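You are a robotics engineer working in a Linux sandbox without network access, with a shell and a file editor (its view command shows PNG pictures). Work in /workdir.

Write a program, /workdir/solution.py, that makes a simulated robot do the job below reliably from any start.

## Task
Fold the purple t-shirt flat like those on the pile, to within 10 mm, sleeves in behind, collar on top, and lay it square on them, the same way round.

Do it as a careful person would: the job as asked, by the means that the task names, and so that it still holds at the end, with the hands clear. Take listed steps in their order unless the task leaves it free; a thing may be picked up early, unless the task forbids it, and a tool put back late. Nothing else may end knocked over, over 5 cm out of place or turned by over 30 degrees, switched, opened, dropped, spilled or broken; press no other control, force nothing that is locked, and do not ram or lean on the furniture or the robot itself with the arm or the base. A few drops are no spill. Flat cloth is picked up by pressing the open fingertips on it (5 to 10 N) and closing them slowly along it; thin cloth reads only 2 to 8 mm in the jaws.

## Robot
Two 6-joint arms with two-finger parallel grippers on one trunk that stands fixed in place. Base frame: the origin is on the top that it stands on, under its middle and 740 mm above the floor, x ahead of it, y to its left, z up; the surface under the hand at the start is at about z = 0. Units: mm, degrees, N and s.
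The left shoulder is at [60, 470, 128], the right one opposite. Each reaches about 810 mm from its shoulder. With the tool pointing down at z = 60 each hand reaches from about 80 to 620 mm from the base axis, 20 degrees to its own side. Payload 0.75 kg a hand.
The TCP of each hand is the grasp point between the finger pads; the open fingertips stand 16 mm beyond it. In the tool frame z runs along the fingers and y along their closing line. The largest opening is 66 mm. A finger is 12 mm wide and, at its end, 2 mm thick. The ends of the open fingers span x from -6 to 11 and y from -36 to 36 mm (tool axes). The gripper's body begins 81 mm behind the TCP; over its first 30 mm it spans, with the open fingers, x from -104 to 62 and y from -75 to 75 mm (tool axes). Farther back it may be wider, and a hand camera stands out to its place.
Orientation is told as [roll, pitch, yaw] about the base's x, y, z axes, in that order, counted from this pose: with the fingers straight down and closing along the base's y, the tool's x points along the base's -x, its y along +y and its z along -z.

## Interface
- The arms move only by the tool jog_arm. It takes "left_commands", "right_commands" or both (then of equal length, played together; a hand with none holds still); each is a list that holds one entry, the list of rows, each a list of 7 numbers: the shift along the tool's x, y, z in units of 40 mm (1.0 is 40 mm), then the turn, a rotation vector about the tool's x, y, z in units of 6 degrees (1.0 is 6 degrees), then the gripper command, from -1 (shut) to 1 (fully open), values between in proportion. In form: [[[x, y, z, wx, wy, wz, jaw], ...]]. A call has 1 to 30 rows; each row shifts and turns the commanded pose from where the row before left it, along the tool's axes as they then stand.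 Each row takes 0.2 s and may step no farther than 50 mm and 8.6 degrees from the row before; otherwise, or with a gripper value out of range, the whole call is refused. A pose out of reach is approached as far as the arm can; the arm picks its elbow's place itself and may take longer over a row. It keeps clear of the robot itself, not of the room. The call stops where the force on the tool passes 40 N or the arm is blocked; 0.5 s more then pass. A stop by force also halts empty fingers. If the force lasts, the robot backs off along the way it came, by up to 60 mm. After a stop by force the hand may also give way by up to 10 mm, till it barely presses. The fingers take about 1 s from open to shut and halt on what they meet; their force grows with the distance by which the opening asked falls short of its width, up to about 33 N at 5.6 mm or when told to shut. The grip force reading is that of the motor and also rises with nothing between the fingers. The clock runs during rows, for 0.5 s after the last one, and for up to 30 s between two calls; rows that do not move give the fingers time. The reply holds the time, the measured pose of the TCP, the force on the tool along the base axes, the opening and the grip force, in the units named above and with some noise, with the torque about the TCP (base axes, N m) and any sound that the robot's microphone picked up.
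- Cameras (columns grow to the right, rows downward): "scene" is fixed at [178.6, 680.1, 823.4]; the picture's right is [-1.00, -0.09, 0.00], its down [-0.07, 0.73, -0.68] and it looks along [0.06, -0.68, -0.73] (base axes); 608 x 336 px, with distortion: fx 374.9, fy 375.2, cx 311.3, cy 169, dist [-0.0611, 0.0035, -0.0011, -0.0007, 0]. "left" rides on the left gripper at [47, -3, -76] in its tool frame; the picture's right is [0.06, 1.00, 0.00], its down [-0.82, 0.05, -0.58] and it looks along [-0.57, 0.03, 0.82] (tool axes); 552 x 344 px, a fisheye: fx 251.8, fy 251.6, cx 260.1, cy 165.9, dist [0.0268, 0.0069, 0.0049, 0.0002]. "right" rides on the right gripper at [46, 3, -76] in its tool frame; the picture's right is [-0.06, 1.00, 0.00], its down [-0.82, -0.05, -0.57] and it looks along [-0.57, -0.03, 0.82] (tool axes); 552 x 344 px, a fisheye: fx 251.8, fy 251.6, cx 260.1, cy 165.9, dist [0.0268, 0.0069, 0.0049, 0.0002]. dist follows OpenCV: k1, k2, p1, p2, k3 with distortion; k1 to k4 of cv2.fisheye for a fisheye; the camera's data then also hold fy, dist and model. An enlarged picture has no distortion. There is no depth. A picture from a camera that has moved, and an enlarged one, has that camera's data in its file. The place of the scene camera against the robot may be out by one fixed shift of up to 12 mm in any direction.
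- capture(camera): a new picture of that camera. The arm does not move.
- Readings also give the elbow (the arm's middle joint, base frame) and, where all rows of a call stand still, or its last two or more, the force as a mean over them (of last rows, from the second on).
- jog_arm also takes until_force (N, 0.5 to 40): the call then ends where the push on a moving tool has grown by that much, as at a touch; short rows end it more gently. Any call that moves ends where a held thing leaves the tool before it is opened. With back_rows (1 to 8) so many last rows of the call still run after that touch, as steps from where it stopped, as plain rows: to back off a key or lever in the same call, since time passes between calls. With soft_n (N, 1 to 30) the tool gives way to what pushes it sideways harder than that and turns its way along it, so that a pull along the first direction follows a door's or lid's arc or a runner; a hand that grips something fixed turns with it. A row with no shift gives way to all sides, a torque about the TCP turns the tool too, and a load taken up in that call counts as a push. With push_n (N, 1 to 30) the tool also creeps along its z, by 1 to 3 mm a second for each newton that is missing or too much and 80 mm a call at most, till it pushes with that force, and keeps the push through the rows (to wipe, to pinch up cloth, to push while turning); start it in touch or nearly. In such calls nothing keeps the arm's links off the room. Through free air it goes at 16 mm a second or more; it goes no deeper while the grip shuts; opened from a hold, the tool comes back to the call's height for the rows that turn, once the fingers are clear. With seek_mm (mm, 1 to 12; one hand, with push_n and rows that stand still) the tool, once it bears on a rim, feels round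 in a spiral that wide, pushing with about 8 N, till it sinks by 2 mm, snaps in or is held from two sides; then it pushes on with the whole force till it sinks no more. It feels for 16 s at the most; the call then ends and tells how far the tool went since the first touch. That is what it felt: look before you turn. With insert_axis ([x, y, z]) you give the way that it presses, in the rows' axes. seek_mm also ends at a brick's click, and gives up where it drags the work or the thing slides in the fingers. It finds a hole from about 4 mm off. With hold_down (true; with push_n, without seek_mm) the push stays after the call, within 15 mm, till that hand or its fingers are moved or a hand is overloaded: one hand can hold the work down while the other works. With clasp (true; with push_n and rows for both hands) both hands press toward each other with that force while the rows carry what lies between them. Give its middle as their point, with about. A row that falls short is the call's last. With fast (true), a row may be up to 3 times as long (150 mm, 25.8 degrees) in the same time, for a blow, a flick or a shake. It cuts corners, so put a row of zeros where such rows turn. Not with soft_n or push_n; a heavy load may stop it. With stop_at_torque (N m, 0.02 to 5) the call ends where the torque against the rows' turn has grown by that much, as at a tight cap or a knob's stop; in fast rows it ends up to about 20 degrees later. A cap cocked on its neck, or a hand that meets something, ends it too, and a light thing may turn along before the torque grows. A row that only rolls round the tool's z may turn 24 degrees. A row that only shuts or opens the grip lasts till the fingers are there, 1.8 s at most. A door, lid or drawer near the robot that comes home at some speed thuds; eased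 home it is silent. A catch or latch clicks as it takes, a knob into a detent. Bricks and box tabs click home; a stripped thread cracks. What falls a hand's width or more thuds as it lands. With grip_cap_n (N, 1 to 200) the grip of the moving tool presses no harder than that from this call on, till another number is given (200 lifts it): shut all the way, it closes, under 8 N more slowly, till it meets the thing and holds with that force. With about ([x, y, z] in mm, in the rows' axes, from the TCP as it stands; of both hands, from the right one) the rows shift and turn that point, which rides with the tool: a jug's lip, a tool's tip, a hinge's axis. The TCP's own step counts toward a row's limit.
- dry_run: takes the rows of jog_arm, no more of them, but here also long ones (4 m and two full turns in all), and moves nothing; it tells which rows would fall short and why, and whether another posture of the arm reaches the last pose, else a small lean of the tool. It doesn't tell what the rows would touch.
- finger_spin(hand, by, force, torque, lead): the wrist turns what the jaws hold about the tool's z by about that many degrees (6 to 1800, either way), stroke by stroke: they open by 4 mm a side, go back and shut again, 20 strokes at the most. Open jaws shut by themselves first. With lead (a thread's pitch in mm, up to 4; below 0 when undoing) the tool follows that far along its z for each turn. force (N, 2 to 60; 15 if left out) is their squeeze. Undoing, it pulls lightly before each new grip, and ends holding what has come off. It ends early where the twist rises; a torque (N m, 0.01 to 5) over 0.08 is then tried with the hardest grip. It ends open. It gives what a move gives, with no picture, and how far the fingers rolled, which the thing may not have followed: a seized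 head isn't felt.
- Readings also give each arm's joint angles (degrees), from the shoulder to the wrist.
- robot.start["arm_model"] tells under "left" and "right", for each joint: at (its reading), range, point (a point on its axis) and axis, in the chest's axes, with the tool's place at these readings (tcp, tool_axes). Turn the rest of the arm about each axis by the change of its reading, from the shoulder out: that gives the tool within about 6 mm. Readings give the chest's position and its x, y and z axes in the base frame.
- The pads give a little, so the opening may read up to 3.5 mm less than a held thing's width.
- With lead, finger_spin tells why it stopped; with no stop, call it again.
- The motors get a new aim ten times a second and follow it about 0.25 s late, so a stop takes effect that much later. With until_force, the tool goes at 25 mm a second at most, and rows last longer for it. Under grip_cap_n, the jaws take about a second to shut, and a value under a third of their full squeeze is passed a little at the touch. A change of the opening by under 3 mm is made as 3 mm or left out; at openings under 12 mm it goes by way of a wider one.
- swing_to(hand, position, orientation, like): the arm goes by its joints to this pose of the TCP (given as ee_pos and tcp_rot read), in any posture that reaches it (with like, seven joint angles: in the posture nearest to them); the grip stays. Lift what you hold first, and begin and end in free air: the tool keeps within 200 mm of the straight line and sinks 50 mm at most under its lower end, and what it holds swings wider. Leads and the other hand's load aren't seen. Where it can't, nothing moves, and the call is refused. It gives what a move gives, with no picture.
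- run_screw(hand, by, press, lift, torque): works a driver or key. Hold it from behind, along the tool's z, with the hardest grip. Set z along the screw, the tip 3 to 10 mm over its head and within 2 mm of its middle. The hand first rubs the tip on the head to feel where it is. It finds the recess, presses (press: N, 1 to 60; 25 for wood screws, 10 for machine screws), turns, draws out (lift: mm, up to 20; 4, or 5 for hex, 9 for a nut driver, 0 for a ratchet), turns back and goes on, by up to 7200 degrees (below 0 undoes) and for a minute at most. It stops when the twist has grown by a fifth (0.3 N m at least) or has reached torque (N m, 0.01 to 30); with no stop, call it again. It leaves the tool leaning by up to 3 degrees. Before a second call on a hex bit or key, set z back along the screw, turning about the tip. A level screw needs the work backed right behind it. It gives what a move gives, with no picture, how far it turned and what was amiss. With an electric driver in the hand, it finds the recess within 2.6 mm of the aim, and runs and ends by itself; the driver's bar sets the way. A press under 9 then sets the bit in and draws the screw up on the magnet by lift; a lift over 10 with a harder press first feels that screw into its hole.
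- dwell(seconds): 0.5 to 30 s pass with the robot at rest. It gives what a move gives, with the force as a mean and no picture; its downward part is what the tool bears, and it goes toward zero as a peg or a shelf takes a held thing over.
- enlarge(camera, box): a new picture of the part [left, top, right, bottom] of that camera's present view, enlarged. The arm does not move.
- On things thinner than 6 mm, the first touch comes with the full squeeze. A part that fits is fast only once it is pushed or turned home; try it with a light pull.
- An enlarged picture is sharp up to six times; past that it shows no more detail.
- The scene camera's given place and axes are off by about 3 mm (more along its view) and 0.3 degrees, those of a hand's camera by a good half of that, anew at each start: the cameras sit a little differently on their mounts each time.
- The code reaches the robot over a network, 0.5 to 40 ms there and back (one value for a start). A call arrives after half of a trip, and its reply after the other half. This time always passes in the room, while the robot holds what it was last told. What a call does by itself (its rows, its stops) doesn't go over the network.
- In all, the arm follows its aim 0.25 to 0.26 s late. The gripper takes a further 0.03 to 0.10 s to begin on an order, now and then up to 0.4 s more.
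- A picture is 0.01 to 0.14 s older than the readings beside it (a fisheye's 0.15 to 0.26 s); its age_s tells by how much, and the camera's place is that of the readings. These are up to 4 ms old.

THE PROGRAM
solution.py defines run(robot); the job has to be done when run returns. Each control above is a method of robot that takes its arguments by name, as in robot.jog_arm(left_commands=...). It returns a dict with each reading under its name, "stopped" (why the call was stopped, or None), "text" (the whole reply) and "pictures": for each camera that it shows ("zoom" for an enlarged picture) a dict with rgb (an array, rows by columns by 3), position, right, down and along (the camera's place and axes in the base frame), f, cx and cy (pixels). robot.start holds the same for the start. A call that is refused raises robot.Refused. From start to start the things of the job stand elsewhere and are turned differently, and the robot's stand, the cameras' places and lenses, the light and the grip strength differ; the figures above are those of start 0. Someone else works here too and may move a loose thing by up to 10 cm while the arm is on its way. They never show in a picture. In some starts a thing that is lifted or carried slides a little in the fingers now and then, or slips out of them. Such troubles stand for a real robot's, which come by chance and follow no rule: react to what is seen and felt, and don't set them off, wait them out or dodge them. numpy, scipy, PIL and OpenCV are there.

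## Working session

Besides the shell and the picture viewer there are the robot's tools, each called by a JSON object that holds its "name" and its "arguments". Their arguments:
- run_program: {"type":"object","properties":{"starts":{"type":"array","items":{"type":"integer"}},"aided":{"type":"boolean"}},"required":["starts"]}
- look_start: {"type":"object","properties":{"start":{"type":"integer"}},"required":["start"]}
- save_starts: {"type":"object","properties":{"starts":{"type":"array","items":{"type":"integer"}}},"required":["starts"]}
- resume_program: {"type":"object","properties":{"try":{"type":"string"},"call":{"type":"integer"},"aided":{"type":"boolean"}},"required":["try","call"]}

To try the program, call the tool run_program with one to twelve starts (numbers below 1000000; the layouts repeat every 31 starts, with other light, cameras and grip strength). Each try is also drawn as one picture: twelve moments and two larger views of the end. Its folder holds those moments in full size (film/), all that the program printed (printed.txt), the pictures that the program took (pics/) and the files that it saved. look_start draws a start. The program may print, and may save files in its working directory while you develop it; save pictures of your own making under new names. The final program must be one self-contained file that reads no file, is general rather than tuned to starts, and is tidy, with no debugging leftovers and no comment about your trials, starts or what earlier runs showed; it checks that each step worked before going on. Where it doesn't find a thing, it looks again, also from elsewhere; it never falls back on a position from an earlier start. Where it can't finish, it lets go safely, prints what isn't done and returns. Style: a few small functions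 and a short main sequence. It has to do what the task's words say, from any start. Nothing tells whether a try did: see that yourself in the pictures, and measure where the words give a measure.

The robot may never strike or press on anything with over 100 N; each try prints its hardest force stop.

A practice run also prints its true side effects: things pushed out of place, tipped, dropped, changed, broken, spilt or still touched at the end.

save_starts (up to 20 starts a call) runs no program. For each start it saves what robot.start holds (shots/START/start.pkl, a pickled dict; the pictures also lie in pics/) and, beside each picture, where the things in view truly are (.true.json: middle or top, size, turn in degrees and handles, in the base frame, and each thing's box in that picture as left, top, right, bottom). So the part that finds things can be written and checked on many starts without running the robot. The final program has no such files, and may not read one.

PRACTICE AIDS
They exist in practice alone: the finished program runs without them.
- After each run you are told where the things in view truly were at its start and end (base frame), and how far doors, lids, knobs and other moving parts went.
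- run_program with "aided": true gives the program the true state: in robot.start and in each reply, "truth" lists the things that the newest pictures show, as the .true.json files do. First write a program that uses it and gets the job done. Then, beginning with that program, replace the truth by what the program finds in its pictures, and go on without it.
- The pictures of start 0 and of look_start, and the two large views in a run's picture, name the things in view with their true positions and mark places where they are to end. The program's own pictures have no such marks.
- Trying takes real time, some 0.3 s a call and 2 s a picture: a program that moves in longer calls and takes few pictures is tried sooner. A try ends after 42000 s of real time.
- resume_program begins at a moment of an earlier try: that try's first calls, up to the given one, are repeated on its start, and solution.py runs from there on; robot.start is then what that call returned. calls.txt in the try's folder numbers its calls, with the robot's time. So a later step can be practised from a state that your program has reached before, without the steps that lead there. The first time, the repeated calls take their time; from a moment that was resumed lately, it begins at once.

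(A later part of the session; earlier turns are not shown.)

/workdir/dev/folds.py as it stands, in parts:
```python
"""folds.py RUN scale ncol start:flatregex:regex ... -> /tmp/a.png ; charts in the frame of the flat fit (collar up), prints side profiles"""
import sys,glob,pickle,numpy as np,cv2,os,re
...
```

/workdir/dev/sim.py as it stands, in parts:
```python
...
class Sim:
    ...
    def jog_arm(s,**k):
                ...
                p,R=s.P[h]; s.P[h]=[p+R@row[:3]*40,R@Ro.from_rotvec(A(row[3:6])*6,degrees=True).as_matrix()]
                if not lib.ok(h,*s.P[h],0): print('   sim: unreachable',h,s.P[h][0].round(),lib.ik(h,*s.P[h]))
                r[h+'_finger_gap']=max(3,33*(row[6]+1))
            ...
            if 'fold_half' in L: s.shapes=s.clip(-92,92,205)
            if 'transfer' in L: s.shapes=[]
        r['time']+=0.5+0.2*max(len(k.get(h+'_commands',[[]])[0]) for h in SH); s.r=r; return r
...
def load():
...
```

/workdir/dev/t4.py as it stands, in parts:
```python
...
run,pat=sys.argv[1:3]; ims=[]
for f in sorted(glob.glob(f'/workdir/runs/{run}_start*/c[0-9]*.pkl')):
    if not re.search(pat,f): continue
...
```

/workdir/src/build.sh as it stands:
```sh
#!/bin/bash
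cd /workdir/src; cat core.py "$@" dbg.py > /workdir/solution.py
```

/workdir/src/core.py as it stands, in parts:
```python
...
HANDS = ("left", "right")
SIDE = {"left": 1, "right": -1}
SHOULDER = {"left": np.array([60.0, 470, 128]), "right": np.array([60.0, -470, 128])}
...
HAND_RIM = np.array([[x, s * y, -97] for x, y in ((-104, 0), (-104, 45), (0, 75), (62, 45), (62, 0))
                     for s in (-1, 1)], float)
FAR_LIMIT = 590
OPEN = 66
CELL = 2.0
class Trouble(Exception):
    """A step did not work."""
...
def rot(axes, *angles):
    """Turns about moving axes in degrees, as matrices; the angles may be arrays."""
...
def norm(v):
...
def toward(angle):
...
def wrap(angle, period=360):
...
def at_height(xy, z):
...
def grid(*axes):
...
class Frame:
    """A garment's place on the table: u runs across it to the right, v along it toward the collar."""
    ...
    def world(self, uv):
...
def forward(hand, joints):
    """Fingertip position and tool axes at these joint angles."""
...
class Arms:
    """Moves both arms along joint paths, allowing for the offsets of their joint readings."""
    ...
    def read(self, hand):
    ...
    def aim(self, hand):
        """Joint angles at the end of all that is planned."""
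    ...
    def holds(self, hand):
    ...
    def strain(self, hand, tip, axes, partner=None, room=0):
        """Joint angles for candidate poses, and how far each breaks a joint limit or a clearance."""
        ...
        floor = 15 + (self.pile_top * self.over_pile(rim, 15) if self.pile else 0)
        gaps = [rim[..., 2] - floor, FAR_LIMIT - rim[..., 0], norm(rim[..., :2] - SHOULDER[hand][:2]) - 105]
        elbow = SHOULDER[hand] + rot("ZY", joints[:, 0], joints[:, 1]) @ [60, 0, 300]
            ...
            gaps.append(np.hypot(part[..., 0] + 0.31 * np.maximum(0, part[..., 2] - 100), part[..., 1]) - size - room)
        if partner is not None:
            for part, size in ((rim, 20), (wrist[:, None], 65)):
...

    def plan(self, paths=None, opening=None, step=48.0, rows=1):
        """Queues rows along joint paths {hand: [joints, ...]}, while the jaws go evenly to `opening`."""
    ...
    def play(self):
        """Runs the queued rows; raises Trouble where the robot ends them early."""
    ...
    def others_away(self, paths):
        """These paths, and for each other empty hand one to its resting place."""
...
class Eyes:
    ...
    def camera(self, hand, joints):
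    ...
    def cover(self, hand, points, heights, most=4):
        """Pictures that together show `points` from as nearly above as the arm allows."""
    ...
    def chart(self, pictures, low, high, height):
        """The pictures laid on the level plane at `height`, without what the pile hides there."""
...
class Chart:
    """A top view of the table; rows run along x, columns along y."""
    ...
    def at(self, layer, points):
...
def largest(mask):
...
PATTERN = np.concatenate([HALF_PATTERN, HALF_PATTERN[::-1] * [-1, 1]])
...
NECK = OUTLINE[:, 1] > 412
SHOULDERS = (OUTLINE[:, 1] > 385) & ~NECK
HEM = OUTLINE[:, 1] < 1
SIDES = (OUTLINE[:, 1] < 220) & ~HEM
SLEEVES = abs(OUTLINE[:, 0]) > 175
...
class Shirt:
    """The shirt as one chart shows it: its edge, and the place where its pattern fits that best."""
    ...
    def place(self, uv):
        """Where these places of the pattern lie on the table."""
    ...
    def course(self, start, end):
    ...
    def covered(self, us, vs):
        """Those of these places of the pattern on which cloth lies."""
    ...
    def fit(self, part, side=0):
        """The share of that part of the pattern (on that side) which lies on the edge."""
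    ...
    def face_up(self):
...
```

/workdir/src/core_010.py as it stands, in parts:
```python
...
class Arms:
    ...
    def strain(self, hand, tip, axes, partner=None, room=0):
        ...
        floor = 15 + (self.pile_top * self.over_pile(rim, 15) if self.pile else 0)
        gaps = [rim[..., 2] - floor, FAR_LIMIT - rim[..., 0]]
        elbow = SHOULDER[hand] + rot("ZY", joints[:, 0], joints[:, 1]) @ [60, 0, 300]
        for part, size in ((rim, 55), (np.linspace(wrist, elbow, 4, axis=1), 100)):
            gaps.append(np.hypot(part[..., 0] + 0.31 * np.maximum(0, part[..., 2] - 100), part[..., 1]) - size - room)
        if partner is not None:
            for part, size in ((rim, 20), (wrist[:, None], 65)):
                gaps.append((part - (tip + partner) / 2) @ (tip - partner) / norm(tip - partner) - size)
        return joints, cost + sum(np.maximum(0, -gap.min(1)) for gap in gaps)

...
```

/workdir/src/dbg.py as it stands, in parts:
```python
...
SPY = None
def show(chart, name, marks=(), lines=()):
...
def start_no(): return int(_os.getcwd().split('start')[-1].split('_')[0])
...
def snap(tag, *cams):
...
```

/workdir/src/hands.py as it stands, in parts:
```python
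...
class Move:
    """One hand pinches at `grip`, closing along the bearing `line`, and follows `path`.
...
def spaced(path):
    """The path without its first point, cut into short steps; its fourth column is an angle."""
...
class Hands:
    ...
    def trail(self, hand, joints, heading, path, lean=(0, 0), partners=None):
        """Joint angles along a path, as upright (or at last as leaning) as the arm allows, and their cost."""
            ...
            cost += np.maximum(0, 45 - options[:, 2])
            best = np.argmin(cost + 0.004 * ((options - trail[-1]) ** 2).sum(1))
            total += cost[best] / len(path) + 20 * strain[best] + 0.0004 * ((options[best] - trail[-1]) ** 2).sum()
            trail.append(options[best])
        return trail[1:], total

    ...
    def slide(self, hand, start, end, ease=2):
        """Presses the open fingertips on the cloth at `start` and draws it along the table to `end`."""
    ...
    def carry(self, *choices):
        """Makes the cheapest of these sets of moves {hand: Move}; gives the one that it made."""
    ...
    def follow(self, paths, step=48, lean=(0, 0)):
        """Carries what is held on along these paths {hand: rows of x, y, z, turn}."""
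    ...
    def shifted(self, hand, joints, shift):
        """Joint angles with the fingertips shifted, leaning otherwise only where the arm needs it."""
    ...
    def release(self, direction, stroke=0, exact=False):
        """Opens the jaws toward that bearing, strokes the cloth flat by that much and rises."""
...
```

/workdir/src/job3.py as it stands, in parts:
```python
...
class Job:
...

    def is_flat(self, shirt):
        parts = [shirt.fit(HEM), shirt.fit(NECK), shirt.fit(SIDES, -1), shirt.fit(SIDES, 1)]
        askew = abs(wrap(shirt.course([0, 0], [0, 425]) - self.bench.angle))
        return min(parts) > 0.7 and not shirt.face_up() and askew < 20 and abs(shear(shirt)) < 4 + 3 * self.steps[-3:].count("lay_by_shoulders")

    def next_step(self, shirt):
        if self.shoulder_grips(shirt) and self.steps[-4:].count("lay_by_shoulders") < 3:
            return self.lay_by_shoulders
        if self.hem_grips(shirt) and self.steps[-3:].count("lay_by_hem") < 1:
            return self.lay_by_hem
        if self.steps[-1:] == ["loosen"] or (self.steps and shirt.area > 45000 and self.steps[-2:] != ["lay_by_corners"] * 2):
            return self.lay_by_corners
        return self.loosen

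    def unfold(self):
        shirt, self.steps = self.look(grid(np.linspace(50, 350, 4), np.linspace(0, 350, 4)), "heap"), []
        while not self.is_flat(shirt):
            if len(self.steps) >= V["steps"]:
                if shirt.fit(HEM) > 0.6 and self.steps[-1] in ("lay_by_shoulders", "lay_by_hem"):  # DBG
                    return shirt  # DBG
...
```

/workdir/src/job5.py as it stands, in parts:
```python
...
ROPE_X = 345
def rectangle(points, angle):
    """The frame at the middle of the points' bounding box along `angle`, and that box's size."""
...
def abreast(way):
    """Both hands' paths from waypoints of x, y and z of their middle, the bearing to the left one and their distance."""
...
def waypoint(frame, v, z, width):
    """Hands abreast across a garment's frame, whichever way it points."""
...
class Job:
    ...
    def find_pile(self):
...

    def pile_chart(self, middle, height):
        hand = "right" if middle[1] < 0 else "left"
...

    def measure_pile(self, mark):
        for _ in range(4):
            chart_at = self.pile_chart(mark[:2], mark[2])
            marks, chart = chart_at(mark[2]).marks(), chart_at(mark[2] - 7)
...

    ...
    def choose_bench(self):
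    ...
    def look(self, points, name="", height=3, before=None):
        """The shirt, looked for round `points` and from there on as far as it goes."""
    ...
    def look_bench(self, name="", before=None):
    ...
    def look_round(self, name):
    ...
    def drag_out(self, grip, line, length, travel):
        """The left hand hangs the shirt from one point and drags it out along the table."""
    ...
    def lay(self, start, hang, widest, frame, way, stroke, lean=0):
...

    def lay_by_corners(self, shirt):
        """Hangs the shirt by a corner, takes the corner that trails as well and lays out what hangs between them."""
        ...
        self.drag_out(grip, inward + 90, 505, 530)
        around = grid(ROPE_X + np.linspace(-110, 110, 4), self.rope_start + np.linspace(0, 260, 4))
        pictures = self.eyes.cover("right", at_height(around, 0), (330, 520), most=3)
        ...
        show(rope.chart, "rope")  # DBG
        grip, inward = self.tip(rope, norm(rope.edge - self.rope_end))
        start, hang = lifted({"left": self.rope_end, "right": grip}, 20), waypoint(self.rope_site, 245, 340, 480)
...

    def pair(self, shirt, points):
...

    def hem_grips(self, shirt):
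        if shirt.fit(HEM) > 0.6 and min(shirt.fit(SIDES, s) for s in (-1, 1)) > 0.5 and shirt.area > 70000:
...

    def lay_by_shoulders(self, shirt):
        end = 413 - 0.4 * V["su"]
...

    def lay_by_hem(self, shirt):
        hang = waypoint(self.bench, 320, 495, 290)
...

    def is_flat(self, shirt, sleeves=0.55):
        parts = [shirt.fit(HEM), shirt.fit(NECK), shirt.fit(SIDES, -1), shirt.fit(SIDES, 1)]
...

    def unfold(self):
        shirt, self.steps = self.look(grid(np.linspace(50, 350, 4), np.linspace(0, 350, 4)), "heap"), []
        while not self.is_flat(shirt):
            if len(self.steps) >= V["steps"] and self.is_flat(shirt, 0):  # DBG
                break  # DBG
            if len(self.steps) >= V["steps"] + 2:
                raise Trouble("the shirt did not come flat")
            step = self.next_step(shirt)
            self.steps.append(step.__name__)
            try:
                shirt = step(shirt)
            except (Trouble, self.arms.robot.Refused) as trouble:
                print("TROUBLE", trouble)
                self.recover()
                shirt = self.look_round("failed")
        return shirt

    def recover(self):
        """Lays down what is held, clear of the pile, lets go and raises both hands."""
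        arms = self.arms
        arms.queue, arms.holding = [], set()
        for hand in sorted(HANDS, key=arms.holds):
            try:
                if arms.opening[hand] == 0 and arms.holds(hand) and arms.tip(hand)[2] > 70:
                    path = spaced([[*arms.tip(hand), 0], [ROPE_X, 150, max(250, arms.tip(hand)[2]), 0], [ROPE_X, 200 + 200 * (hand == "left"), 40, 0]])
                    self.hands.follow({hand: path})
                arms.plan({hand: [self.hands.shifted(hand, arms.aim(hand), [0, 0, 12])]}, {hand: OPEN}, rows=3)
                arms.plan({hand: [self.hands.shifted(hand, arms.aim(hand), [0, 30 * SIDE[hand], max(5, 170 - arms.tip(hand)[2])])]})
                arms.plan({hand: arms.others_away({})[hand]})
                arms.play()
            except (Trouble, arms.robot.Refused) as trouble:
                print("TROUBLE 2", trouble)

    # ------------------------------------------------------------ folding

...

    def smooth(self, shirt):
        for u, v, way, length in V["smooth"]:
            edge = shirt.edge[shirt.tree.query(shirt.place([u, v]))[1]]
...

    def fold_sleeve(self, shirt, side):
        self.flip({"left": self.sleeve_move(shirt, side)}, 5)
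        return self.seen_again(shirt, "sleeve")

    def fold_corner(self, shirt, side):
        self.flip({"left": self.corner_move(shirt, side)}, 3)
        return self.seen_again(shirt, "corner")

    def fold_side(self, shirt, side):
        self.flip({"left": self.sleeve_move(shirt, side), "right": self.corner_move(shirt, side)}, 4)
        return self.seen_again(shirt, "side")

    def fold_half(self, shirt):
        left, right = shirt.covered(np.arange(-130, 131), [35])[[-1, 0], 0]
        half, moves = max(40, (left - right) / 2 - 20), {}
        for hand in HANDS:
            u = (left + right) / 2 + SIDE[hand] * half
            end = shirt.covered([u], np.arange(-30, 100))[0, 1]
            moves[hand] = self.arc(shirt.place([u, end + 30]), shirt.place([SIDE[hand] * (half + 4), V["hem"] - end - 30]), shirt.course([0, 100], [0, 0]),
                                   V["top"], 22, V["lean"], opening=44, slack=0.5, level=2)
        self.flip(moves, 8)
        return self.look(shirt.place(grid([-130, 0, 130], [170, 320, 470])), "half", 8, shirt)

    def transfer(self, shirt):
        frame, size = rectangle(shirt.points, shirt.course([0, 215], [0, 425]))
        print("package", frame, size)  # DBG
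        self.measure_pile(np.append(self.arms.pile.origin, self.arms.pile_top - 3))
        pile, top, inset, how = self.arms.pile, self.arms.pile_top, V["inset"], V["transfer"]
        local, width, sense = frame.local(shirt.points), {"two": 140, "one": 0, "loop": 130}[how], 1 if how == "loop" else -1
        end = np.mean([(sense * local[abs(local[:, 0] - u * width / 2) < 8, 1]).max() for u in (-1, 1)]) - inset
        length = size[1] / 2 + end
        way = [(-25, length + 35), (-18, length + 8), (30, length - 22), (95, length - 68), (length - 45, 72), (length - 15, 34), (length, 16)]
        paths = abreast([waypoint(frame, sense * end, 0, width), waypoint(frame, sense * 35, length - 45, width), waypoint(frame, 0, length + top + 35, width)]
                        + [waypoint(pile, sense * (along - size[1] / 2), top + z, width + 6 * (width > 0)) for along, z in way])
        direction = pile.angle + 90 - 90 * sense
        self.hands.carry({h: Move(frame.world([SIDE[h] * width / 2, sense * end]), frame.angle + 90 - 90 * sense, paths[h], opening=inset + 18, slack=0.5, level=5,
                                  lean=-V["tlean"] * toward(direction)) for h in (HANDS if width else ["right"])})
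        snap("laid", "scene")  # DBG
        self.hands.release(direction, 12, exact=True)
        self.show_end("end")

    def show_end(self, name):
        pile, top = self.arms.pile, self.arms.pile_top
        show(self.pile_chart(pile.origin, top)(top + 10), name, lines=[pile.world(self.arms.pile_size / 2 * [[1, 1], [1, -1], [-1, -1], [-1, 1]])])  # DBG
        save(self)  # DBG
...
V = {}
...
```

```bash
cd /workdir/dev; cat > pr.py <<'E'
import pickle,re,sys,numpy as np
exec(open('/workdir/src/core.py').read())
np.set_printoptions(precision=0,suppress=True,linewidth=200)
D=[]
for s in (0,11,22,24):
    for hand,Q,t in pickle.load(open(f'/workdir/runs/015_start{s}/probe.pkl','rb')):
        m=re.search(r'row (\d+): ([^;]*);',t); k=int(m[1])-1 if m else len(Q)
        for q in Q[max(0,k-4):k]: D.append((s,hand,q,0,''))
        if m: D.append((s,hand,Q[k],1,m[2]+'|'+str(len(Q)-k)))
bad=np.array([d[3] for d in D]); hs=np.array([d[1] for d in D]); Q=np.array([d[2] for d in D]); st=np.array([d[0] for d in D])
tip=np.zeros((len(D),3)); ax=np.zeros((len(D),3,3)); sh=np.zeros((len(D),3))
for h in HANDS: m=hs==h; tip[m],ax[m]=forward(h,Q[m]); sh[m]=SHOULDER[h]
wrist=tip-216*ax[:,:,2]; elbow=sh+rot('ZY',Q[:,0],Q[:,1])@[60,0,300]
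def seg(p,a,b):
    d=b-a; t=np.clip(((p-a)*d).sum(-1)/(d*d).sum(-1),0,1); return norm(p-a-t[...,None]*d)
if __name__=='__main__':
    import collections; print(collections.Counter(d[4].split('|')[0] for d in D))
    class R: start=pickle.load(open('/workdir/shots/0/start.pkl','rb'))
    arms=Arms(R); c=np.zeros(len(D))
    for h in HANDS: m=hs==h; c[m]=arms.strain(h,tip[m],ax[m])[1]
    near=norm((tip-sh)[:,:2])<290
    for nm,m in (('own',near),('mast',~near)): print(nm,'bad',(bad*m).sum(),'missed',((c==0)&(bad==1)&m).sum(),'ok',((1-bad)*m).sum(),'false',((c>0)&(bad==0)&m).sum())
    for i in np.nonzero((c==0)&(bad==1))[0][:40]:
        print(st[i],hs[i],'tip',tip[i],'z',100*ax[i,:,2],'x',100*ax[i,:,0],'q',Q[i],'r',round(norm((tip-sh)[i,:2])),round(norm((wrist-sh)[i,:2])),D[i][4][-8:])
E
python pr.py
```

```text
Counter({'': 4156, "the arm would meet the robot's body": 212})
own bad 69 missed 9 ok 2442 false 532
mast bad 143 missed 3 ok 1714 false 313
0 left tip [100. 365.  27.] z [-14.  48. -86.] x [-98.   8.  20.] q [-72.  -8. 145.   1.  73. -65.] r 112 221 s body|1
0 right tip [-37.  18. 205.] z [-74. -17. -66.] x [  8. -98.  16.] q [ 83.  37.  50.  48. 107.   1.] r 498 528 s body|2
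0 left tip [30. 49. 41.] z [-65. -15. -75.] x [-61. -49.  62.] q [-74.  22. 106. -47.  65. -82.] r 422 404 s body|1
0 right tip [  29. -350.   58.] z [ 13. -78. -61.] x [ 68.  52. -52.] q [ 102.    8.  132.    2.   93. -129.] r 124 296 s body|2
11 left tip [134. 356.  45.] z [-42.  35. -84.] x [-83. -52.  20.] q [-49.  -5. 138.  -5.  80. -75.] r 136 251 s body|1
22 right tip [  9.  -6. 138.] z [-53.  35. -78.] x [-23. -94. -27.] q [ 81.  10. 101.  42.  59. -20.] r 467 393 s body|2
22 right tip [  18. -341.   32.] z [ 75. -10. -66.] x [-61. -48. -63.] q [144.   5. 141. -22.  80. 130.] r 136 253 s body|3
22 left tip [ 54. 344.  40.] z [ 35.  54. -77.] x [75. 34. 57.] q [-109.   -1.  139.    9.   81.   36.] r 126 255 s body|1
22 right tip [ 183. -447.   46.] z [-57.  37. -74.] x [-64. -76.  12.] q [-13.  -1. 140.  13.  83. -66.] r 126 252 s body|1
24 right tip [ 162. -360.   32.] z [-24.  -8. -97.] x [ 18. -98.   3.] q [ 40. -17. 147.   6.  64. -64.] r 150 199 s body|3
24 left tip [  1. 342.  55.] z [  7.  60. -80.] x [-98.  21.   7.] q [-106.   -3.  135.   -6.   84.  -90.] r 141 268 s body|1
24 left tip [111. 362.  45.] z [ 12.  73. -68.] x [ 92. -34. -20.] q [-85.   3. 138.  11.  86. 115.] r 120 266 s body|2
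```

```bash
cd /workdir/dev; cat > pr2.py <<'E'
from pr import *
from scipy.optimize import differential_evolution
near=norm((tip-sh)[:,:2])<290
P=lambda pts: tip[:,None]+np.array(pts,float)@np.swapaxes(ax,1,2)
sym=lambda L:[[x,s*y,z] for x,y,z in L for s in (-1,1)]
rim=P(HAND_RIM); fing=P([[0,33,-8],[0,-33,-8]]); arm=np.linspace(wrist,elbow,5,axis=1)
def own(x):
    a=sh*[1,1,0]; b=a+[0,0,x[0]]
    return np.min([seg(rim,a[:,None],b[:,None]).min(1)-x[1],seg(fing,a[:,None],b[:,None]).min(1)-x[2],seg(wrist,a,b)-x[3],seg(rim,sh[:,None],elbow[:,None]).min(1)-x[4]],0)
def mast(x):
    f=lambda p:np.hypot(p[...,0]+x[3]+x[4]*np.maximum(0,p[...,2]-100),p[...,1]).min(1)
    return np.min([f(rim)-x[0],f(fing)-x[1],f(arm)-x[2]],0)
for nm,f,m,B in (('own',own,near,[(0,200),(40,140),(40,160),(40,180),(0,120)]),('mast',mast,~near,[(20,100),(20,100),(40,140),(-30,30),(0,.6)])):
    loss=lambda x:(lambda g:(12*np.clip(g+2,0,10)*bad*m).sum()+(np.clip(-g,0,10)*(1-bad)*m).sum())(f(x))
    r=differential_evolution(loss,B,seed=0,maxiter=40,popsize=10,polish=False); g=f(r.x)
    print(nm,r.x.round(2).tolist(),'missed',((g>0)&(bad==1)&m).sum(),np.sort(g[(bad==1)&m])[-6:],'false',((g<0)&(bad==0)&m).sum())
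    if nm=='own':
        for x in ([100,105,115,0,0],[60,110,118,0,0],[128,110,118,0,0],[128,115,120,0,0],[100,120,120,0,0]): g=own(x); print(x,np.sort(g[(bad==1)&m])[-6:],((g<0)&(bad==0)&m).sum())
E
timeout 500 python pr2.py
```

```text
own [22.19, 131.55, 136.01, 171.81, 18.88] missed 2 [-2. -2. -2. -1.  4. 13.] false 76
[100, 105, 115, 0, 0] [0. 1. 2. 2. 5. 8.] 161
[60, 110, 118, 0, 0] [ 3.  3.  3.  3.  4. 10.] 70
[128, 110, 118, 0, 0] [-6. -5. -4. -3. -1.  2.] 285
[128, 115, 120, 0, 0] [-9. -8. -7. -5. -3. -0.] 321
[100, 120, 120, 0, 0] [-8. -7. -7. -5. -3. -0.] 270
mast [40.46, 60.66, 101.39, 3.64, 0.47] missed 1 [-2. -2. -2. -1. -0.  1.] false 99
```

```bash
cd /workdir/dev; grep -h "def shoulder_grips" -A4 ../runs/010_start0/solution.py ../runs/009_start*/solution.py | head -12 | cut -c1-200; grep -h "V.update\|su=" ../runs/010_start0/solution.py | head -3 | cut -c1-200; cat > sl.py <<'E'
"""sl.py RUNS regex minarea: all charts in own fitted frame, upper half"""
import sys,glob,pickle,numpy as np,cv2,os,re
exec(open('/workdir/src/core.py').read()); ims=[]; sc=float(os.environ.get('SC',.33)); V0=float(os.environ.get('V0',-20))
for run in sys.argv[1].split(','):
  for f in sorted(glob.glob(f'/workdir/runs/{run}_start*/c[0-9]*.pkl')):
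    if not re.search(sys.argv[2],f): continue
    c=pickle.load(open(f,'rb')); ch=Chart(c['corner'],c['rgb'],c['seen'])
    if largest(ndimage.binary_opening(ch.cloth)).sum()*4<float(sys.argv[3]): continue
    s=Shirt(ch); fr=Frame(s.place([0,0]),s.course([0,0],[0,425]))
    uv=np.stack(np.meshgrid(np.arange(-265,265,1/sc),np.arange(455,V0,-1/sc)),-1); cells=((fr.world(uv)-ch.corner)/CELL).astype(np.float32)
    im=cv2.remap(cv2.GaussianBlur(c['rgb'][:,:,::-1],(0,0),.5),cells[...,1],cells[...,0],cv2.INTER_LINEAR); im=np.clip((255*(im/255.)**.8-25)*1.35,0,255).astype(np.uint8)
    n=run[1:]+'/'+f.split('start')[1][:-4].replace('/c',' ')[:9]+' %d'%(s.area/1000); cv2.putText(im,n,(2,im.shape[0]-4),0,.4,(0,0,0),3); cv2.putText(im,n,(2,im.shape[0]-4),0,.4,(0,255,255)); ims.append(im)
nc=int(os.environ.get('NC',10))
while len(ims)%nc: ims.append(0*ims[0])
cv2.imwrite('/tmp/a.png',np.vstack([np.hstack(ims[i:i+nc]) for i in range(0,len(ims),nc)]))
print(cv2.contourArea(PATTERN.astype(np.float32)))
E
V0=130 SC=0.36 NC=9 python sl.py 009,010,011 'shoulders|failed|hem' 108000; grep -h "^shirt" ../runs/01[234]_*/log.txt | awk '$0~/area 1[34]/' | cut -c1-150
```

```text
    def shoulder_grips(self, shirt):
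        distance, near = shirt.tree.query(shirt.place([[-V["su"], 443 - 0.4 * V["su"]], [V["su"], 443 - 0.4 * V["su"]]]))
        if shirt.fit(NECK) > 0.55 and shirt.fit(SHOULDERS) > 0.55 and distance.max() < 35 and shirt.area > 60000:
            return self.pair(shirt, shirt.edge[near] - 30 * toward(shirt.course([0, 300], [0, 425])))

--
    def shoulder_grips(self, shirt):
        distance, near = shirt.tree.query(shirt.frame.world([[-145, 385], [145, 385]]))
        if shirt.fit(NECK) > 0.6 and shirt.fit(SHOULDERS) > 0.6 and distance.max() < 30 and len(shirt.points) * CELL ** 2 > 62000:
            return self.pair(shirt, shirt.frame.local(shirt.edge[near]) - [0, 30])

--
    V.update(side=SIDES_V[k % 6], steps=6, su=[145, 122][k % 2], end=["glide", "drop"][(k // 2) % 2], sstroke=[25, 10][k // 6], slean=[0, 25, 0][k // 4],
143993.0
shirt 2 [513.1 116.8] angle 165 shear 4 area 133824.0 neck 0.93 sh 1.00 1.00 hem 1.00 sides 1.00 1.00 all 0.92 sleeves 0.74 0.91 False
shirt 2 [512.6 116.3] angle 165 shear 3 area 137456.0 neck 1.00 sh 1.00 1.00 hem 0.98 sides 1.00 1.00 all 0.96 sleeves 0.85 0.94 False
shirt 2 [521.4 118.7] angle 168 shear 3 area 139368.0 neck 0.97 sh 1.00 1.00 hem 0.96 sides 1.00 1.00 all 0.97 sleeves 1.00 0.97 False
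shirt 2 [513.1 116.5] angle 168 shear 4 area 141388.0 neck 0.97 sh 1.00 1.00 hem 0.96 sides 1.00 1.00 all 0.97 sleeves 0.97 0.97 False
shirt 3 [511.6 114.2] angle 167 shear 2 area 143412.0 neck 0.97 sh 1.00 1.00 hem 0.96 sides 1.00 1.00 all 0.99 sleeves 1.00 1.00 False
shirt 2 [507.3 114.7] angle 165 shear 3 area 132620.0 neck 0.97 sh 1.00 1.00 hem 0.98 sides 1.00 0.97 all 0.98 sleeves 0.97 1.00 False
shirt 2 [504.6 115.8] angle 165 shear 3 area 135856.0 neck 1.00 sh 1.00 1.00 hem 0.98 sides 1.00 0.97 all 0.97 sleeves 0.82 1.00 False
shirt 3 [498.6 114.2] angle 166 shear 4 area 136816.0 neck 0.97 sh 1.00 1.00 hem 0.98 sides 1.00 0.97 all 0.96 sleeves 0.82 1.00 False
shirt 2 [489.1 122. ] angle 166 shear 2 area 138388.0 neck 1.00 sh 1.00 1.00 hem 0.98 sides 1.00 1.00 all 0.97 sleeves 0.85 1.00 False
```

View /tmp/a.png

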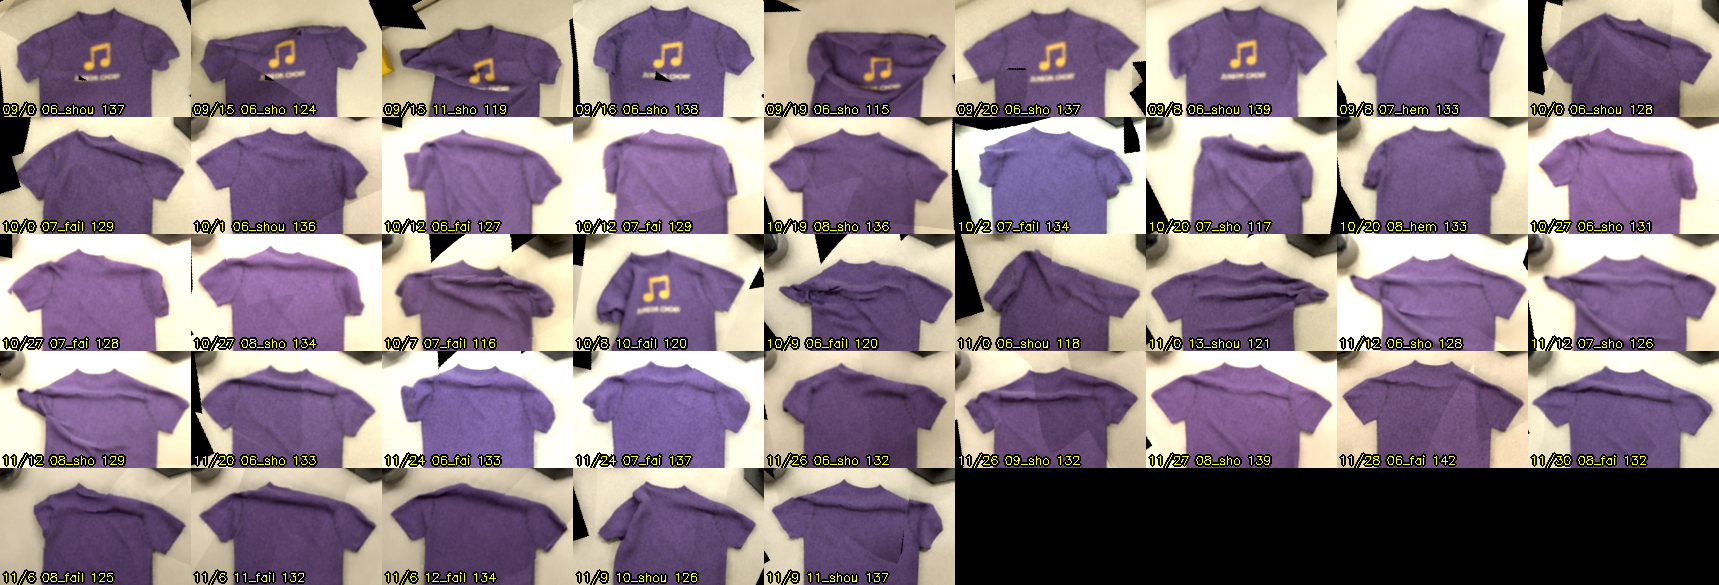

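```bash
cd /workdir/src; python - <<'E'
s=open('core.py').read()
old=s[s.index("        gaps = [rim[..., 2] - floor"):s.index("        if partner is not None:")]
new='''        gaps = [rim[..., 2] - floor, FAR_LIMIT - rim[..., 0]]
        elbow, foot = SHOULDER[hand] + rot("ZY", joints[:, 0], joints[:, 1]) @ [60, 0, 300], SHOULDER[hand] - [0, 0, 105]
        forearm, fingers = np.linspace(wrist, elbow, 4, axis=1), (wrist + 208 * axes[:, :, 2])[:, None]
        for part, to_foot, to_mast in ((rim, 143, 52), (fingers, 160, 85), (forearm, 180, 106)):
            gaps.append(norm(part - foot) - to_foot)
            gaps.append(np.hypot(part[..., 0] + 0.42 * np.maximum(0, part[..., 2] - 100), part[..., 1]) - to_mast - room)
'''
s=s.replace(old,new); open('core.py','w').write(s)

s=open('hands.py').read()
s=s.replace('''            best = np.argmin(cost + 0.004 * ((options - trail[-1]) ** 2).sum(1))
            total += cost[best] / len(path) + 20 * strain[best] + 0.0004 * ((options[best] - trail[-1]) ** 2).sum()
''','''            travel = norm(options - trail[-1])
            jump = 5 * np.maximum(0, travel - 65)
            best = np.argmin(cost + jump + 0.004 * travel ** 2)
            total += cost[best] / len(path) + 20 * strain[best] + jump[best] + 0.0004 * travel[best] ** 2
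''')
open('hands.py','w').write(s)

s=open('job5.py').read()
def sub(start,end,new):
    global s
    a=s.index(start); b=s.index(end,a); s=s[:a]+new+s[b:]

sub('    def pile_chart','    def measure_pile','''    def pile_chart(self, frame, height):
        """Pictures from above each edge of the pile, as a function from a height to their chart."""
        hand, pictures = "right" if frame.origin[1] < 0 else "left", []
        for out, along in (([0, 115], [95, 0]), ([95, 0], [0, 115]), ([0, -115], [95, 0]), ([-95, 0], [0, 115])):
            points = frame.world(grid([0.3, 1, 1.3], [-1.1, -0.5, 0, 0.5, 1.1]) @ [out, along])
            pictures += self.eyes.cover(hand, at_height(points, height), (300, 420), most=1)
        _pickle.dump([(p.hand, self.eyes.camera(p.hand, p.joints + self.arms.offset[p.hand]), p.rgb) for p in pictures], open(f"p{SPY.charts + 1:02d}.pkl", "wb"))  # DBG
        return lambda z: self.eyes.chart(pictures, frame.origin - 220, frame.origin + 220, z)

''')
s=s.replace("chart_at = self.pile_chart(mark[:2], mark[2])","chart_at = self.pile_chart(Frame(mark[:2], self.arms.pile.angle if self.arms.pile else 0), mark[2])")
s=s.replace("show(self.pile_chart(pile.origin, top)(top + 10)","show(self.pile_chart(pile, top)(top + 14)")

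sub('    def lay_by_corners','        around = grid(','''    def first_corner(self, shirt):
        """Scores for the points of the edge: the best is the one to hang the shirt by."""
        edge = shirt.edge
        if self.steps[-2] == "loosen":
            return norm(edge - self.rope_end)
        if self.shows_shoulders(shirt):
            return -norm(edge - shirt.place([-247 if shirt.face_up() else 247, 322]))
        if self.steps[-2] == "lay_by_corners" and not shirt.face_up():
            apex = edge[edge[:, 0].argmin()]
            return -edge @ [1, 0.6] - 1000 * (norm(edge - apex) > 110)
        bluntness = cKDTree(shirt.points).query_ball_point(edge, 50, return_length=True)
        return (-0.6 if shirt.face_up() else 0.3) * edge[:, 1] - bluntness

    def lay_by_corners(self, shirt):
        """Hangs the shirt by a corner, takes the corner that trails as well and lays out what hangs between them."""
        grip, inward = self.tip(shirt, self.first_corner(shirt))
        self.drag_out(grip, inward + 90, 505, 530)
''')
s=s.replace("grip, inward = self.tip(rope, norm(rope.edge - self.rope_end))",'grip, inward = self.tip(rope, norm(rope.edge - self.rope_end), V["rinset"])')

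sub('    def shoulder_grips','    def hem_grips','''    def shows_shoulders(self, shirt):
        return shirt.fit(NECK) > 0.55 and shirt.fit(SHOULDERS) > 0.55 and shirt.area > 60000

    def shoulder_grips(self, shirt, u):
        distance, near = shirt.tree.query(shirt.place([[-u, 443 - 0.4 * u], [u, 443 - 0.4 * u]]))
        if self.shows_shoulders(shirt) and distance.max() < 35:
            return self.pair(shirt, shirt.edge[near] - 30 * toward(shirt.course([0, 300], [0, 425])))

''')
sub('    def lay_by_shoulders','    def lay_by_hem','''    def grip_width(self):
        return V["su"][self.laid % 2]

    def lay_by_shoulders(self, shirt):
        u = self.grip_width()
        end, self.laid = 408 - 0.4 * u, self.laid + 1
        hang = waypoint(Frame(self.bench.world([0, -42]), self.bench.angle + 5), 0, end + 90, 2 * u)
        start = self.take(self.shoulder_grips(shirt, u), shirt.course([0, 300], [0, 425]), hang, 0.7)
        way = ((-30, end + 17), (45, end - 25), (130, end - 80), (200, end - 147), (end - 55, 95), (end - 13, 40), (end, 12))
        self.lay(start, hang, 2 * u + 40, self.bench, way, 15)
        return self.smooth(self.look_bench("shoulders"))

    def smooth(self, shirt):
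        """Strokes the shoulders and the sleeves outward."""
        if shirt.face_up() or shirt.area < 112000 or not self.shows_shoulders(shirt):
            return shirt
        for side in (-1, 1):
            edge = shirt.edge[shirt.tree.query(shirt.place([side * 105, 401]))[1]]
            out = toward(shirt.course([0, 0], [0, 425]) - 20 * side)
            self.hands.slide("left", edge - 15 * out, edge + 7 * out)
            shirt = self.look_bench("smooth")
        for side in (-1, 1):
            for how in V["spread"]:
                if shirt.fit(SLEEVES, side) < 0.7:
                    shirt = self.spread(shirt, side, how)
        return shirt

    def spread(self, shirt, side, how):
        out = toward(-32) * [side, 1]
        steps = np.arange(-40, 110, 2)[:, None] * out + [side * 157, 322]
        inside = steps[shirt.chart.at(shirt.mask, shirt.place(steps)) > 0]
        if len(inside) == 0:
            return shirt
        edge, full = inside[-1], np.array([side * 221, 281])
        if how == "slide":
            self.hands.slide("left", shirt.place(edge - 14 * out), shirt.place(full - 4 * out))
        elif how == "sweep":
            self.hands.slide("left", shirt.place(steps[10]), shirt.place(full + 15 * out), 13)
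        else:
            grip, line = shirt.place(edge - 18 * out), shirt.course(edge, edge + 50 * out)
            path = np.array([[*grip, 45, 0], [*shirt.place(full - 15 * out), 45, 0], [*shirt.place(full - 10 * out), 10, 0]])
            self.hands.carry({"left": Move(grip, line, path, opening=32)})
            self.hands.release(line, 10)
        return self.look_bench(how + "RL"[side > 0])

''')
sub('    def is_flat','    def unfold','''    def is_flat(self, shirt):
        parts = [shirt.fit(HEM), shirt.fit(NECK), shirt.fit(SIDES, -1), shirt.fit(SIDES, 1)]
        askew = abs(wrap(shirt.course([0, 0], [0, 425]) - self.bench.angle))
        return (min(parts) > 0.7 and min(shirt.fit(SLEEVES, s) for s in (-1, 1)) >= 0.95 - 0.3 * self.laid and not shirt.face_up()
                and shirt.area > 130000 and askew < 14 and abs(shear(shirt)) < 4 + self.laid and norm(shirt.place([0, 0]) - self.bench.origin) < 55)

    def next_step(self, shirt):
        if not self.steps:
            return self.loosen
        if self.steps[-1] != "loosen":
            if self.shoulder_grips(shirt, self.grip_width()) and self.steps[-3:] != ["lay_by_shoulders"] * 3:
                return self.lay_by_shoulders
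            if self.hem_grips(shirt) and not {"lay_by_hem", "lay_by_shoulders"} & set(self.steps[-2:]):
                return self.lay_by_hem
            if shirt.area < 42000 or self.steps[-4:] == ["lay_by_corners"] * 4:
                return self.loosen
        return self.lay_by_corners

''')
sub('    def unfold','    # ------------------------------------------------------------ folding','''    def unfold(self):
        shirt, self.steps, self.laid = self.look(grid(np.linspace(50, 350, 4), np.linspace(0, 350, 4)), "heap"), [], 0
        while not self.is_flat(shirt):
            if len(self.steps) >= V["steps"]:
                raise Trouble("the shirt did not come flat")
            step = self.next_step(shirt)
            self.steps.append(step.__name__)
            try:
                shirt = step(shirt)
            except (Trouble, self.arms.robot.Refused) as trouble:
                print("TROUBLE", trouble)
                self.recover()
                shirt = self.look_round("failed")
        return shirt

    def recover(self):
        """Lays down what is held, clear of the pile, lets go and raises both hands."""
        arms = self.arms
        arms.queue, arms.holding = [], set()
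        carrying = [h for h in HANDS if arms.opening[h] == 0 and arms.holds(h) and arms.tip(h)[2] > 70][:1]
        for hand in sorted(HANDS, key=carrying.count):
            try:
                if hand in carrying:
                    tip, y = arms.tip(hand), self.rope_start + 60
                    height = max(tip[2], 480 * (tip[1] < y))
                    self.hands.follow({hand: spaced([[*tip, 0], [*tip[:2], height, 0], [ROPE_X, y, height, 0], [ROPE_X, y + 250 * (hand == "left"), 50, 0]])})
                arms.plan({hand: [self.hands.shifted(hand, arms.aim(hand), [0, 0, 12])]}, {hand: OPEN}, rows=3)
                arms.plan({hand: [self.hands.shifted(hand, arms.aim(hand), [0, 30 * SIDE[hand], max(5, 200 - arms.tip(hand)[2])])]})
                arms.plan({hand: arms.others_away({})[hand]})
                arms.play()
            except (Trouble, arms.robot.Refused) as trouble:
                print("TROUBLE 2", trouble)

''')
sub('    def smooth(self, shirt):\n        for u, v, way','    def show_end','''    def fold_sleeve(self, shirt, side):
        mirror = V["sleeve"]
        if side > 0:
            folded = np.mean([-shirt.covered(-np.arange(270), [v])[-1, 0] for v in range(230, 390, 10)])
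            mirror = np.clip(2 * mirror - folded, mirror - 7, mirror + 7)
        u = abs(shirt.covered(side * np.arange(270), [295])[-1, 0]) - 26
        grip, target = shirt.place([side * u, 295]), shirt.place([side * (2 * mirror - u), 295])
        self.flip({"left": self.arc(grip, target, shirt.course([0, 295], [side * 100, 295]), 0.8, 12, 28, opening=40)}, 5)
        return self.seen_again(shirt, "sleeve")

    def fold_corner(self, shirt, side):
        places = shirt.covered(side * np.arange(60, 190, 2), np.arange(-30, 90, 2))
        corner = places[np.argmax(places @ [side, -0.8])]
        if side * corner[0] < 100:
            return shirt
        grip, target = shirt.place(corner + [-24 * side, 22]), shirt.place([side * (2 * V["corner"] - 133), V["cv"]])
        self.flip({"left": self.arc(grip, target, shirt.course([0, 20], [side * 100, 20]), 1, 9, 28, opening=38)}, 3)
        return self.seen_again(shirt, "corner")

    def fold_half(self, shirt, hands):
        left, right = shirt.covered(np.arange(-130, 131), [35])[[-1, 0], 0]
        half, moves = max(45, (left - right) / 2 - 18) * (len(hands) - 1), {}
        for hand in hands:
            u = (left + right) / 2 + SIDE[hand] * half
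            end = shirt.covered([u], np.arange(-30, 100))[0, 1]
            moves[hand] = self.arc(shirt.place([u, end + 30]), shirt.place([SIDE[hand] * 1.12 * half, V["hem"] - end - 30]), shirt.course([0, 100], [0, 0]),
                                   0.85, 22, 28, opening=44, slack=0.5, level=2)
        self.flip(moves, 8)
        return self.look(shirt.place(grid([-130, 0, 130], [170, 320, 470])), "half", 12, shirt)

    def put_on_pile(self, frame, size, level, turn_over):
        """Both hands take the folded shirt that lies in `frame` by its collar end and lay it on the pile."""
        pile, top, inset, width = self.arms.pile, self.arms.pile_top, V["inset"], V["width"]
        grip, length = size[1] / 2 - inset, 226 - inset
        way = [(-25, length + 35), (-18, length + 8), (30, length - 22), (95, length - 68), (length - 45, 72), (length - 15, 36), (length, 18)]
        paths = abreast([waypoint(frame, grip, level, width), waypoint(frame, 35, level + length - 45, width), waypoint(frame, 0, length + top + 50, width)]
                        + [waypoint(pile, along - 113, top + z, width) for along, z in way])
        self.hands.carry({h: Move(waypoint(frame, grip, 0, 0)[:2] + SIDE[h] * width / 2 * toward(waypoint(frame, 0, 0, 0)[3]), frame.angle, paths[h],
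                                  opening=inset + 10, slack=0.5, level=level, lean=-V["tlean"] * turn_over * toward(pile.angle)) for h in HANDS})
        snap("laid", "scene")  # DBG
        self.hands.release(pile.angle, V["tstroke"], exact=True)

    def transfer(self, shirt):
        frame, size = rectangle(shirt.points, shirt.course([0, 215], [0, 425]))
        print("package", frame, size)  # DBG
        self.measure_pile(np.append(self.arms.pile.origin, self.arms.pile_top - 3))
        self.put_on_pile(frame, size, 3, True)
        self.show_end("end")

    def relay(self, shirt):
        self.put_on_pile(self.arms.pile, np.array([189, 226]), self.arms.pile_top + 3, False)
        self.show_end("end")

''')
s=s[:s.index('V = {}')]+'''V = {}
STARTS = [0, 1, 9, 12, 20, 27, 6, 14, 24, 26, 3, 21]


def job(robot):
    k = STARTS.index(start_no()) if start_no() in STARTS else 0
    V.update(steps=6, rinset=[22, 14][(k // 2) % 2], su=[(140, 170), (165, 135)][k % 2], spread=[("slide", "pull"), ("sweep", "slide"), ("pull", "sweep")][k % 3],
             sleeve=91, corner=[72, 78][(k // 3) % 2], cv=[24, 14][k // 6], half=[HANDS, ("left",)][(k // 2) % 2], hem=[405, 418][k % 2],
             inset=[54, 48][k % 2], width=[104, 120][(k // 4) % 2], tlean=[30, 50][(k // 3) % 2], tstroke=[15, 28][k // 6])
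    print(V)
    j = Job(robot)
    j.find_pile()
    j.choose_bench()
    shirt = j.unfold()
    for step, *what in ((j.fold_sleeve, -1), (j.fold_corner, -1), (j.fold_sleeve, 1), (j.fold_corner, 1), (j.fold_half, V["half"]), (j.transfer,), (j.relay,)):
        for attempt in range(2):
            try:
                shirt = step(shirt, *what)
                break
            except (Trouble, robot.Refused) as trouble:
                print("TROUBLE", trouble)
                j.recover()
                if step == j.relay:
                    return
                shirt = j.look_bench("failed", shirt)
                what = [("left",)] if step == j.fold_half else what
        else:
            return
    j.arms.plan(j.arms.others_away({}))
    j.arms.play()
'''
open('job6.py','w').write(s)
E
./build.sh hands.py job6.py; cd ../dev; sed -i "s/print('   sim: unreachable',h,s.P\[h\]\[0\].round(),lib.ik(h,\*s.P\[h\]))/s.bad=getattr(s,'bad',0)+1; (s.bad<4) and print('   sim: unreachable',h,s.P[h][0].round(),lib.ik(h,*s.P[h]))/; s/if 'transfer' in L: s.shapes=\[\]/if 'put_on_pile' in L: s.shapes=[]/" sim.py
for n in 24 3; do (timeout 500 python sim.py $n > /tmp/o$n.txt 2>&1 &) ; done; sleep 110; for n in 24 3; do tail -3 /tmp/o$n.txt; grep -v "^#\|^lag\|snap\|^==\|^shirt\|^stretch\|^profile" /tmp/m_start$n/log.txt | cut -c1-250 | tail -22; done
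```

```text
{'left': array([ 0. ,  0. ,  0. , -1.4, -0.8,  0.6]), 'right': array([0. , 0. , 0. , 0.1, 0.5, 0.6])}
Sat Jan  2 04:09:58 2027
{'steps': 6, 'rinset': 22, 'su': (140, 170), 'spread': ('pull', 'sweep'), 'sleeve': 91, 'corner': 72, 'cv': 14, 'half': ('left', 'right'), 'hem': 405, 'inset': 54, 'width': 104, 'tlean': 30, 'tstroke': 28}
CAL [10, 10] 0.19 [  91.9 -253.9   61.8   39.1 -212.2   62.    35.  -289.5   62. ] {'left': array([-0. ,  0. ,  0. , -1.3, -0.8,  0.6]), 'right': array([-0. ,  0. ,  0. ,  0.1,  0.5,  0.6])}
pile Frame(origin=array([ 116.1, -255.8]), angle=np.float64(-3.1718149645648452)) [199.9 244.2] [  55.3 -251.9   62. ] {'name': 'folded purple t-shirt', 'centre': [111.0, -255.0, 52.0], 'size': [189.0, 229.0, 21.0], 'yaw': -93.0, 'tilt': 0, 'foot_top
bench Frame(origin=array([505.,  95.]), angle=160) Frame(origin=array([445., 145.]), angle=180) -20
touch 20 {'left': (array([132., 229.]), -103, array([345., 490.,  25.,   0.]), array([  4.,  -1., 130.,   0.,  51.,  17.]))}
touch 29 {'left': (array([339., 116.]), 182, array([345., 510.,  25.,   0.]), array([  8.,  -1., 130.,   0.,  51.,  96.]))}
touch 28 {'right': (array([340., 116.]), 183, array([200., -95., 340.,   1.]), array([ 74.,  14.,  46.,  -9., 117., -24.]))}
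touch 50 {'left': (array([245., 198.]), -153, array([581., 216., 442., -42.]), array([-27.,  13.,  49.,   4.,  57.,  77.])), 'right': (array([371., -50.]), -153, array([508., -55., 442., -42.]), array([ 42.,  15.,  51.,   4.,  46., -34.]))}
touch 5 {'left': (array([107., 140.]), -89, array([ 85., 140.,  40.,   0.]), array([-86.,   4., 120.,  -0.,  56., -87.]))}
touch 13 {'left': (array([170., 329.]), 231, array([153., 343.,  40.,   0.]), array([-46., -24., 149.,  -7.,  61.,  -3.]))}
touch 8 {'left': (array([159.,  12.]), -109, array([233., 228.,  19.,   0.]), array([-37.,  -3., 139., -37.,  42.,  10.]))}
touch 28 {'left': (array([438.,  -9.]), -109, array([488., 104.,  16.,   0.]), array([-35.,  34.,  82., -21.,  45.,  -3.]))}
touch 5 {'left': (array([292., 399.]), 71, array([218., 183.,  19.,   0.]), array([-71.,  19., 107.,  16.,  75., -59.]))}
touch 39 {'left': (array([526., 244.]), 71, array([495., 125.,  16.,   0.]), array([-49.,  54.,  46.,  28.,  89., -32.]))}
touch 93 {'left': (array([500., 190.]), -19, array([178., 311.,  29.,   0.]), array([ -53.,  -18.,  147.,    0.,   52., -125.])), 'right': (array([453.,  49.]), -19, array([122., 154.,  29.,   0.]), array([ 90.,  43.,  63., -20.,  50.,  28.]))}
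package Frame(origin=array([206.2, 213.5]), angle=np.float64(160.96851985953714)) [183.4 223.4]
pile Frame(origin=array([ 115.6, -255.4]), angle=np.float64(-3.0058329164075843)) [198.8 244.2] [ 116.1 -255.8   62. ] {'name': 'folded purple t-shirt', 'centre': [111.0, -255.0, 52.0], 'size': [189.0, 229.0, 21.0], 'yaw': -93.0, 'tilt': 0, 'foot_top
touch 181 {'left': (array([169., 281.]), 161, array([ 177., -207.,   83.,   16.]), array([ -72.,   50.,   47.,  -33.,   53., -146.])), 'right': (array([135., 183.]), 161, array([ 172., -310.,   83.,   16.]), array([  9., -32., 156.,  45.,  66., -76.]
touch 224 {'left': (array([ 177., -207.]), -3, array([ 177., -207.,   83.,    0.]), array([-78.,  45.,  55., -12.,  42.,  21.])), 'right': (array([ 172., -310.]), -3, array([ 172., -310.,   83.,    0.]), array([   8.,  -24.,  152.,   44.,   71., -102
END Sat Jan  2 04:10:15 2027
{'left': array([ 0. ,  0. ,  0. , -3.3, -2.1,  2.4]), 'right': array([ 0. ,  0. ,  0. ,  0.7, -3.2, -0.5])}
Sat Jan  2 04:09:58 2027
{'steps': 6, 'rinset': 14, 'su': (140, 170), 'spread': ('sweep', 'slide'), 'sleeve': 91, 'corner': 78, 'cv': 14, 'half': ('left',), 'hem': 405, 'inset': 54, 'width': 104, 'tlean': 50, 'tstroke': 28}
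CAL [10, 10] 0.28 [ 224.2 -247.8   62.1  198.2 -185.8   61.9  157.  -251.5   62.1] {'left': array([-0. , -0.1,  0.1, -3.3, -2.1,  2.4]), 'right': array([-0. ,  0.1, -0.2,  0.7, -3.2, -0.5])}
pile Frame(origin=array([ 245.9, -261.1]), angle=np.float64(-31.971927026545288)) [199.6 244.7] [ 193.1 -228.4   62. ] {'name': 'folded purple t-shirt', 'centre': [240.0, -258.0, 52.0], 'size': [189.0, 229.0, 21.0], 'yaw': -122.0, 'tilt': 0, 'foot_to
bench Frame(origin=array([505.,  95.]), angle=160) Frame(origin=array([445., 145.]), angle=180) -20
touch 19 {'left': (array([236., 203.]), -97, array([345., 490.,  25.,   0.]), array([  4.,  -1., 130.,   0.,  51.,  11.]))}
touch 29 {'left': (array([338., 116.]), 179, array([345., 510.,  25.,   0.]), array([  8.,  -1., 130.,   0.,  51.,  99.]))}
touch 25 {'right': (array([339., 110.]), 180, array([200., -95., 340.,   1.]), array([ 74.,  14.,  46.,  -9., 117., -21.]))}
touch 51 {'left': (array([246., 200.]), -153, array([581., 216., 442., -42.]), array([-27.,  13.,  49.,   4.,  57.,  77.])), 'right': (array([372., -50.]), -153, array([508., -55., 442., -42.]), array([ 42.,  15.,  51.,   4.,  46., -35.]))}
touch 5 {'left': (array([107., 144.]), -89, array([ 85., 144.,  40.,   0.]), array([-86.,   4., 120.,  -0.,  56., -87.]))}
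touch 13 {'left': (array([171., 330.]), 231, array([154., 344.,  40.,   0.]), array([-59., -23., 148.,   5.,  62., -22.]))}
touch 8 {'left': (array([160.,  12.]), -109, array([234., 228.,  19.,   0.]), array([-37.,  -3., 139., -37.,  42.,  10.]))}
touch 28 {'left': (array([439.,  -9.]), -109, array([484.,  93.,  16.,   0.]), array([-36.,  34.,  81., -20.,  45.,  -5.]))}
touch 5 {'left': (array([292., 400.]), 71, array([218., 184.,  19.,   0.]), array([-71.,  19., 107.,  16.,  75., -59.]))}
touch 39 {'left': (array([526., 245.]), 71, array([499., 136.,  16.,   0.]), array([-48.,  52.,  49.,  28.,  87., -33.]))}
touch 11 {'left': (array([478., 120.]), -19, array([150., 233.,  29.,   0.]), array([-89., -13., 147.,  36.,  43.,  -7.]))}
package Frame(origin=array([206. , 214.6]), angle=np.float64(160.8831129805372)) [183.2 223.1]
pile Frame(origin=array([ 245. , -260.7]), angle=np.float64(-32.03931152095494)) [198.9 242.5] [ 245.9 -261.1   62. ] {'name': 'folded purple t-shirt', 'centre': [240.0, -258.0, 52.0], 'size': [189.0, 229.0, 21.0], 'yaw': -122.0, 'tilt': 0, 'foot_top
touch 181 {'left': (array([169., 283.]), 161, array([ 323., -248.,   83.,  -13.]), array([ -69.,   57.,   41.,  -11.,   24., -119.])), 'right': (array([135., 184.]), 161, array([ 267., -336.,   83.,  -13.]), array([ -11.,   -3.,  143.,   55.,   76., 
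touch 2296 {'left': (array([ 323., -248.]), -32, array([ 323., -248.,   83.,    0.]), array([-66.,  60.,  34., -25.,  32.,  70.])), 'right': (array([ 267., -336.]), -32, array([ 267., -336.,   83.,    0.]), array([ 23., -25., 142.,  15.,  50., 136.])
TROUBLE the cloth is out of reach
END Sat Jan  2 04:10:16 2027
```

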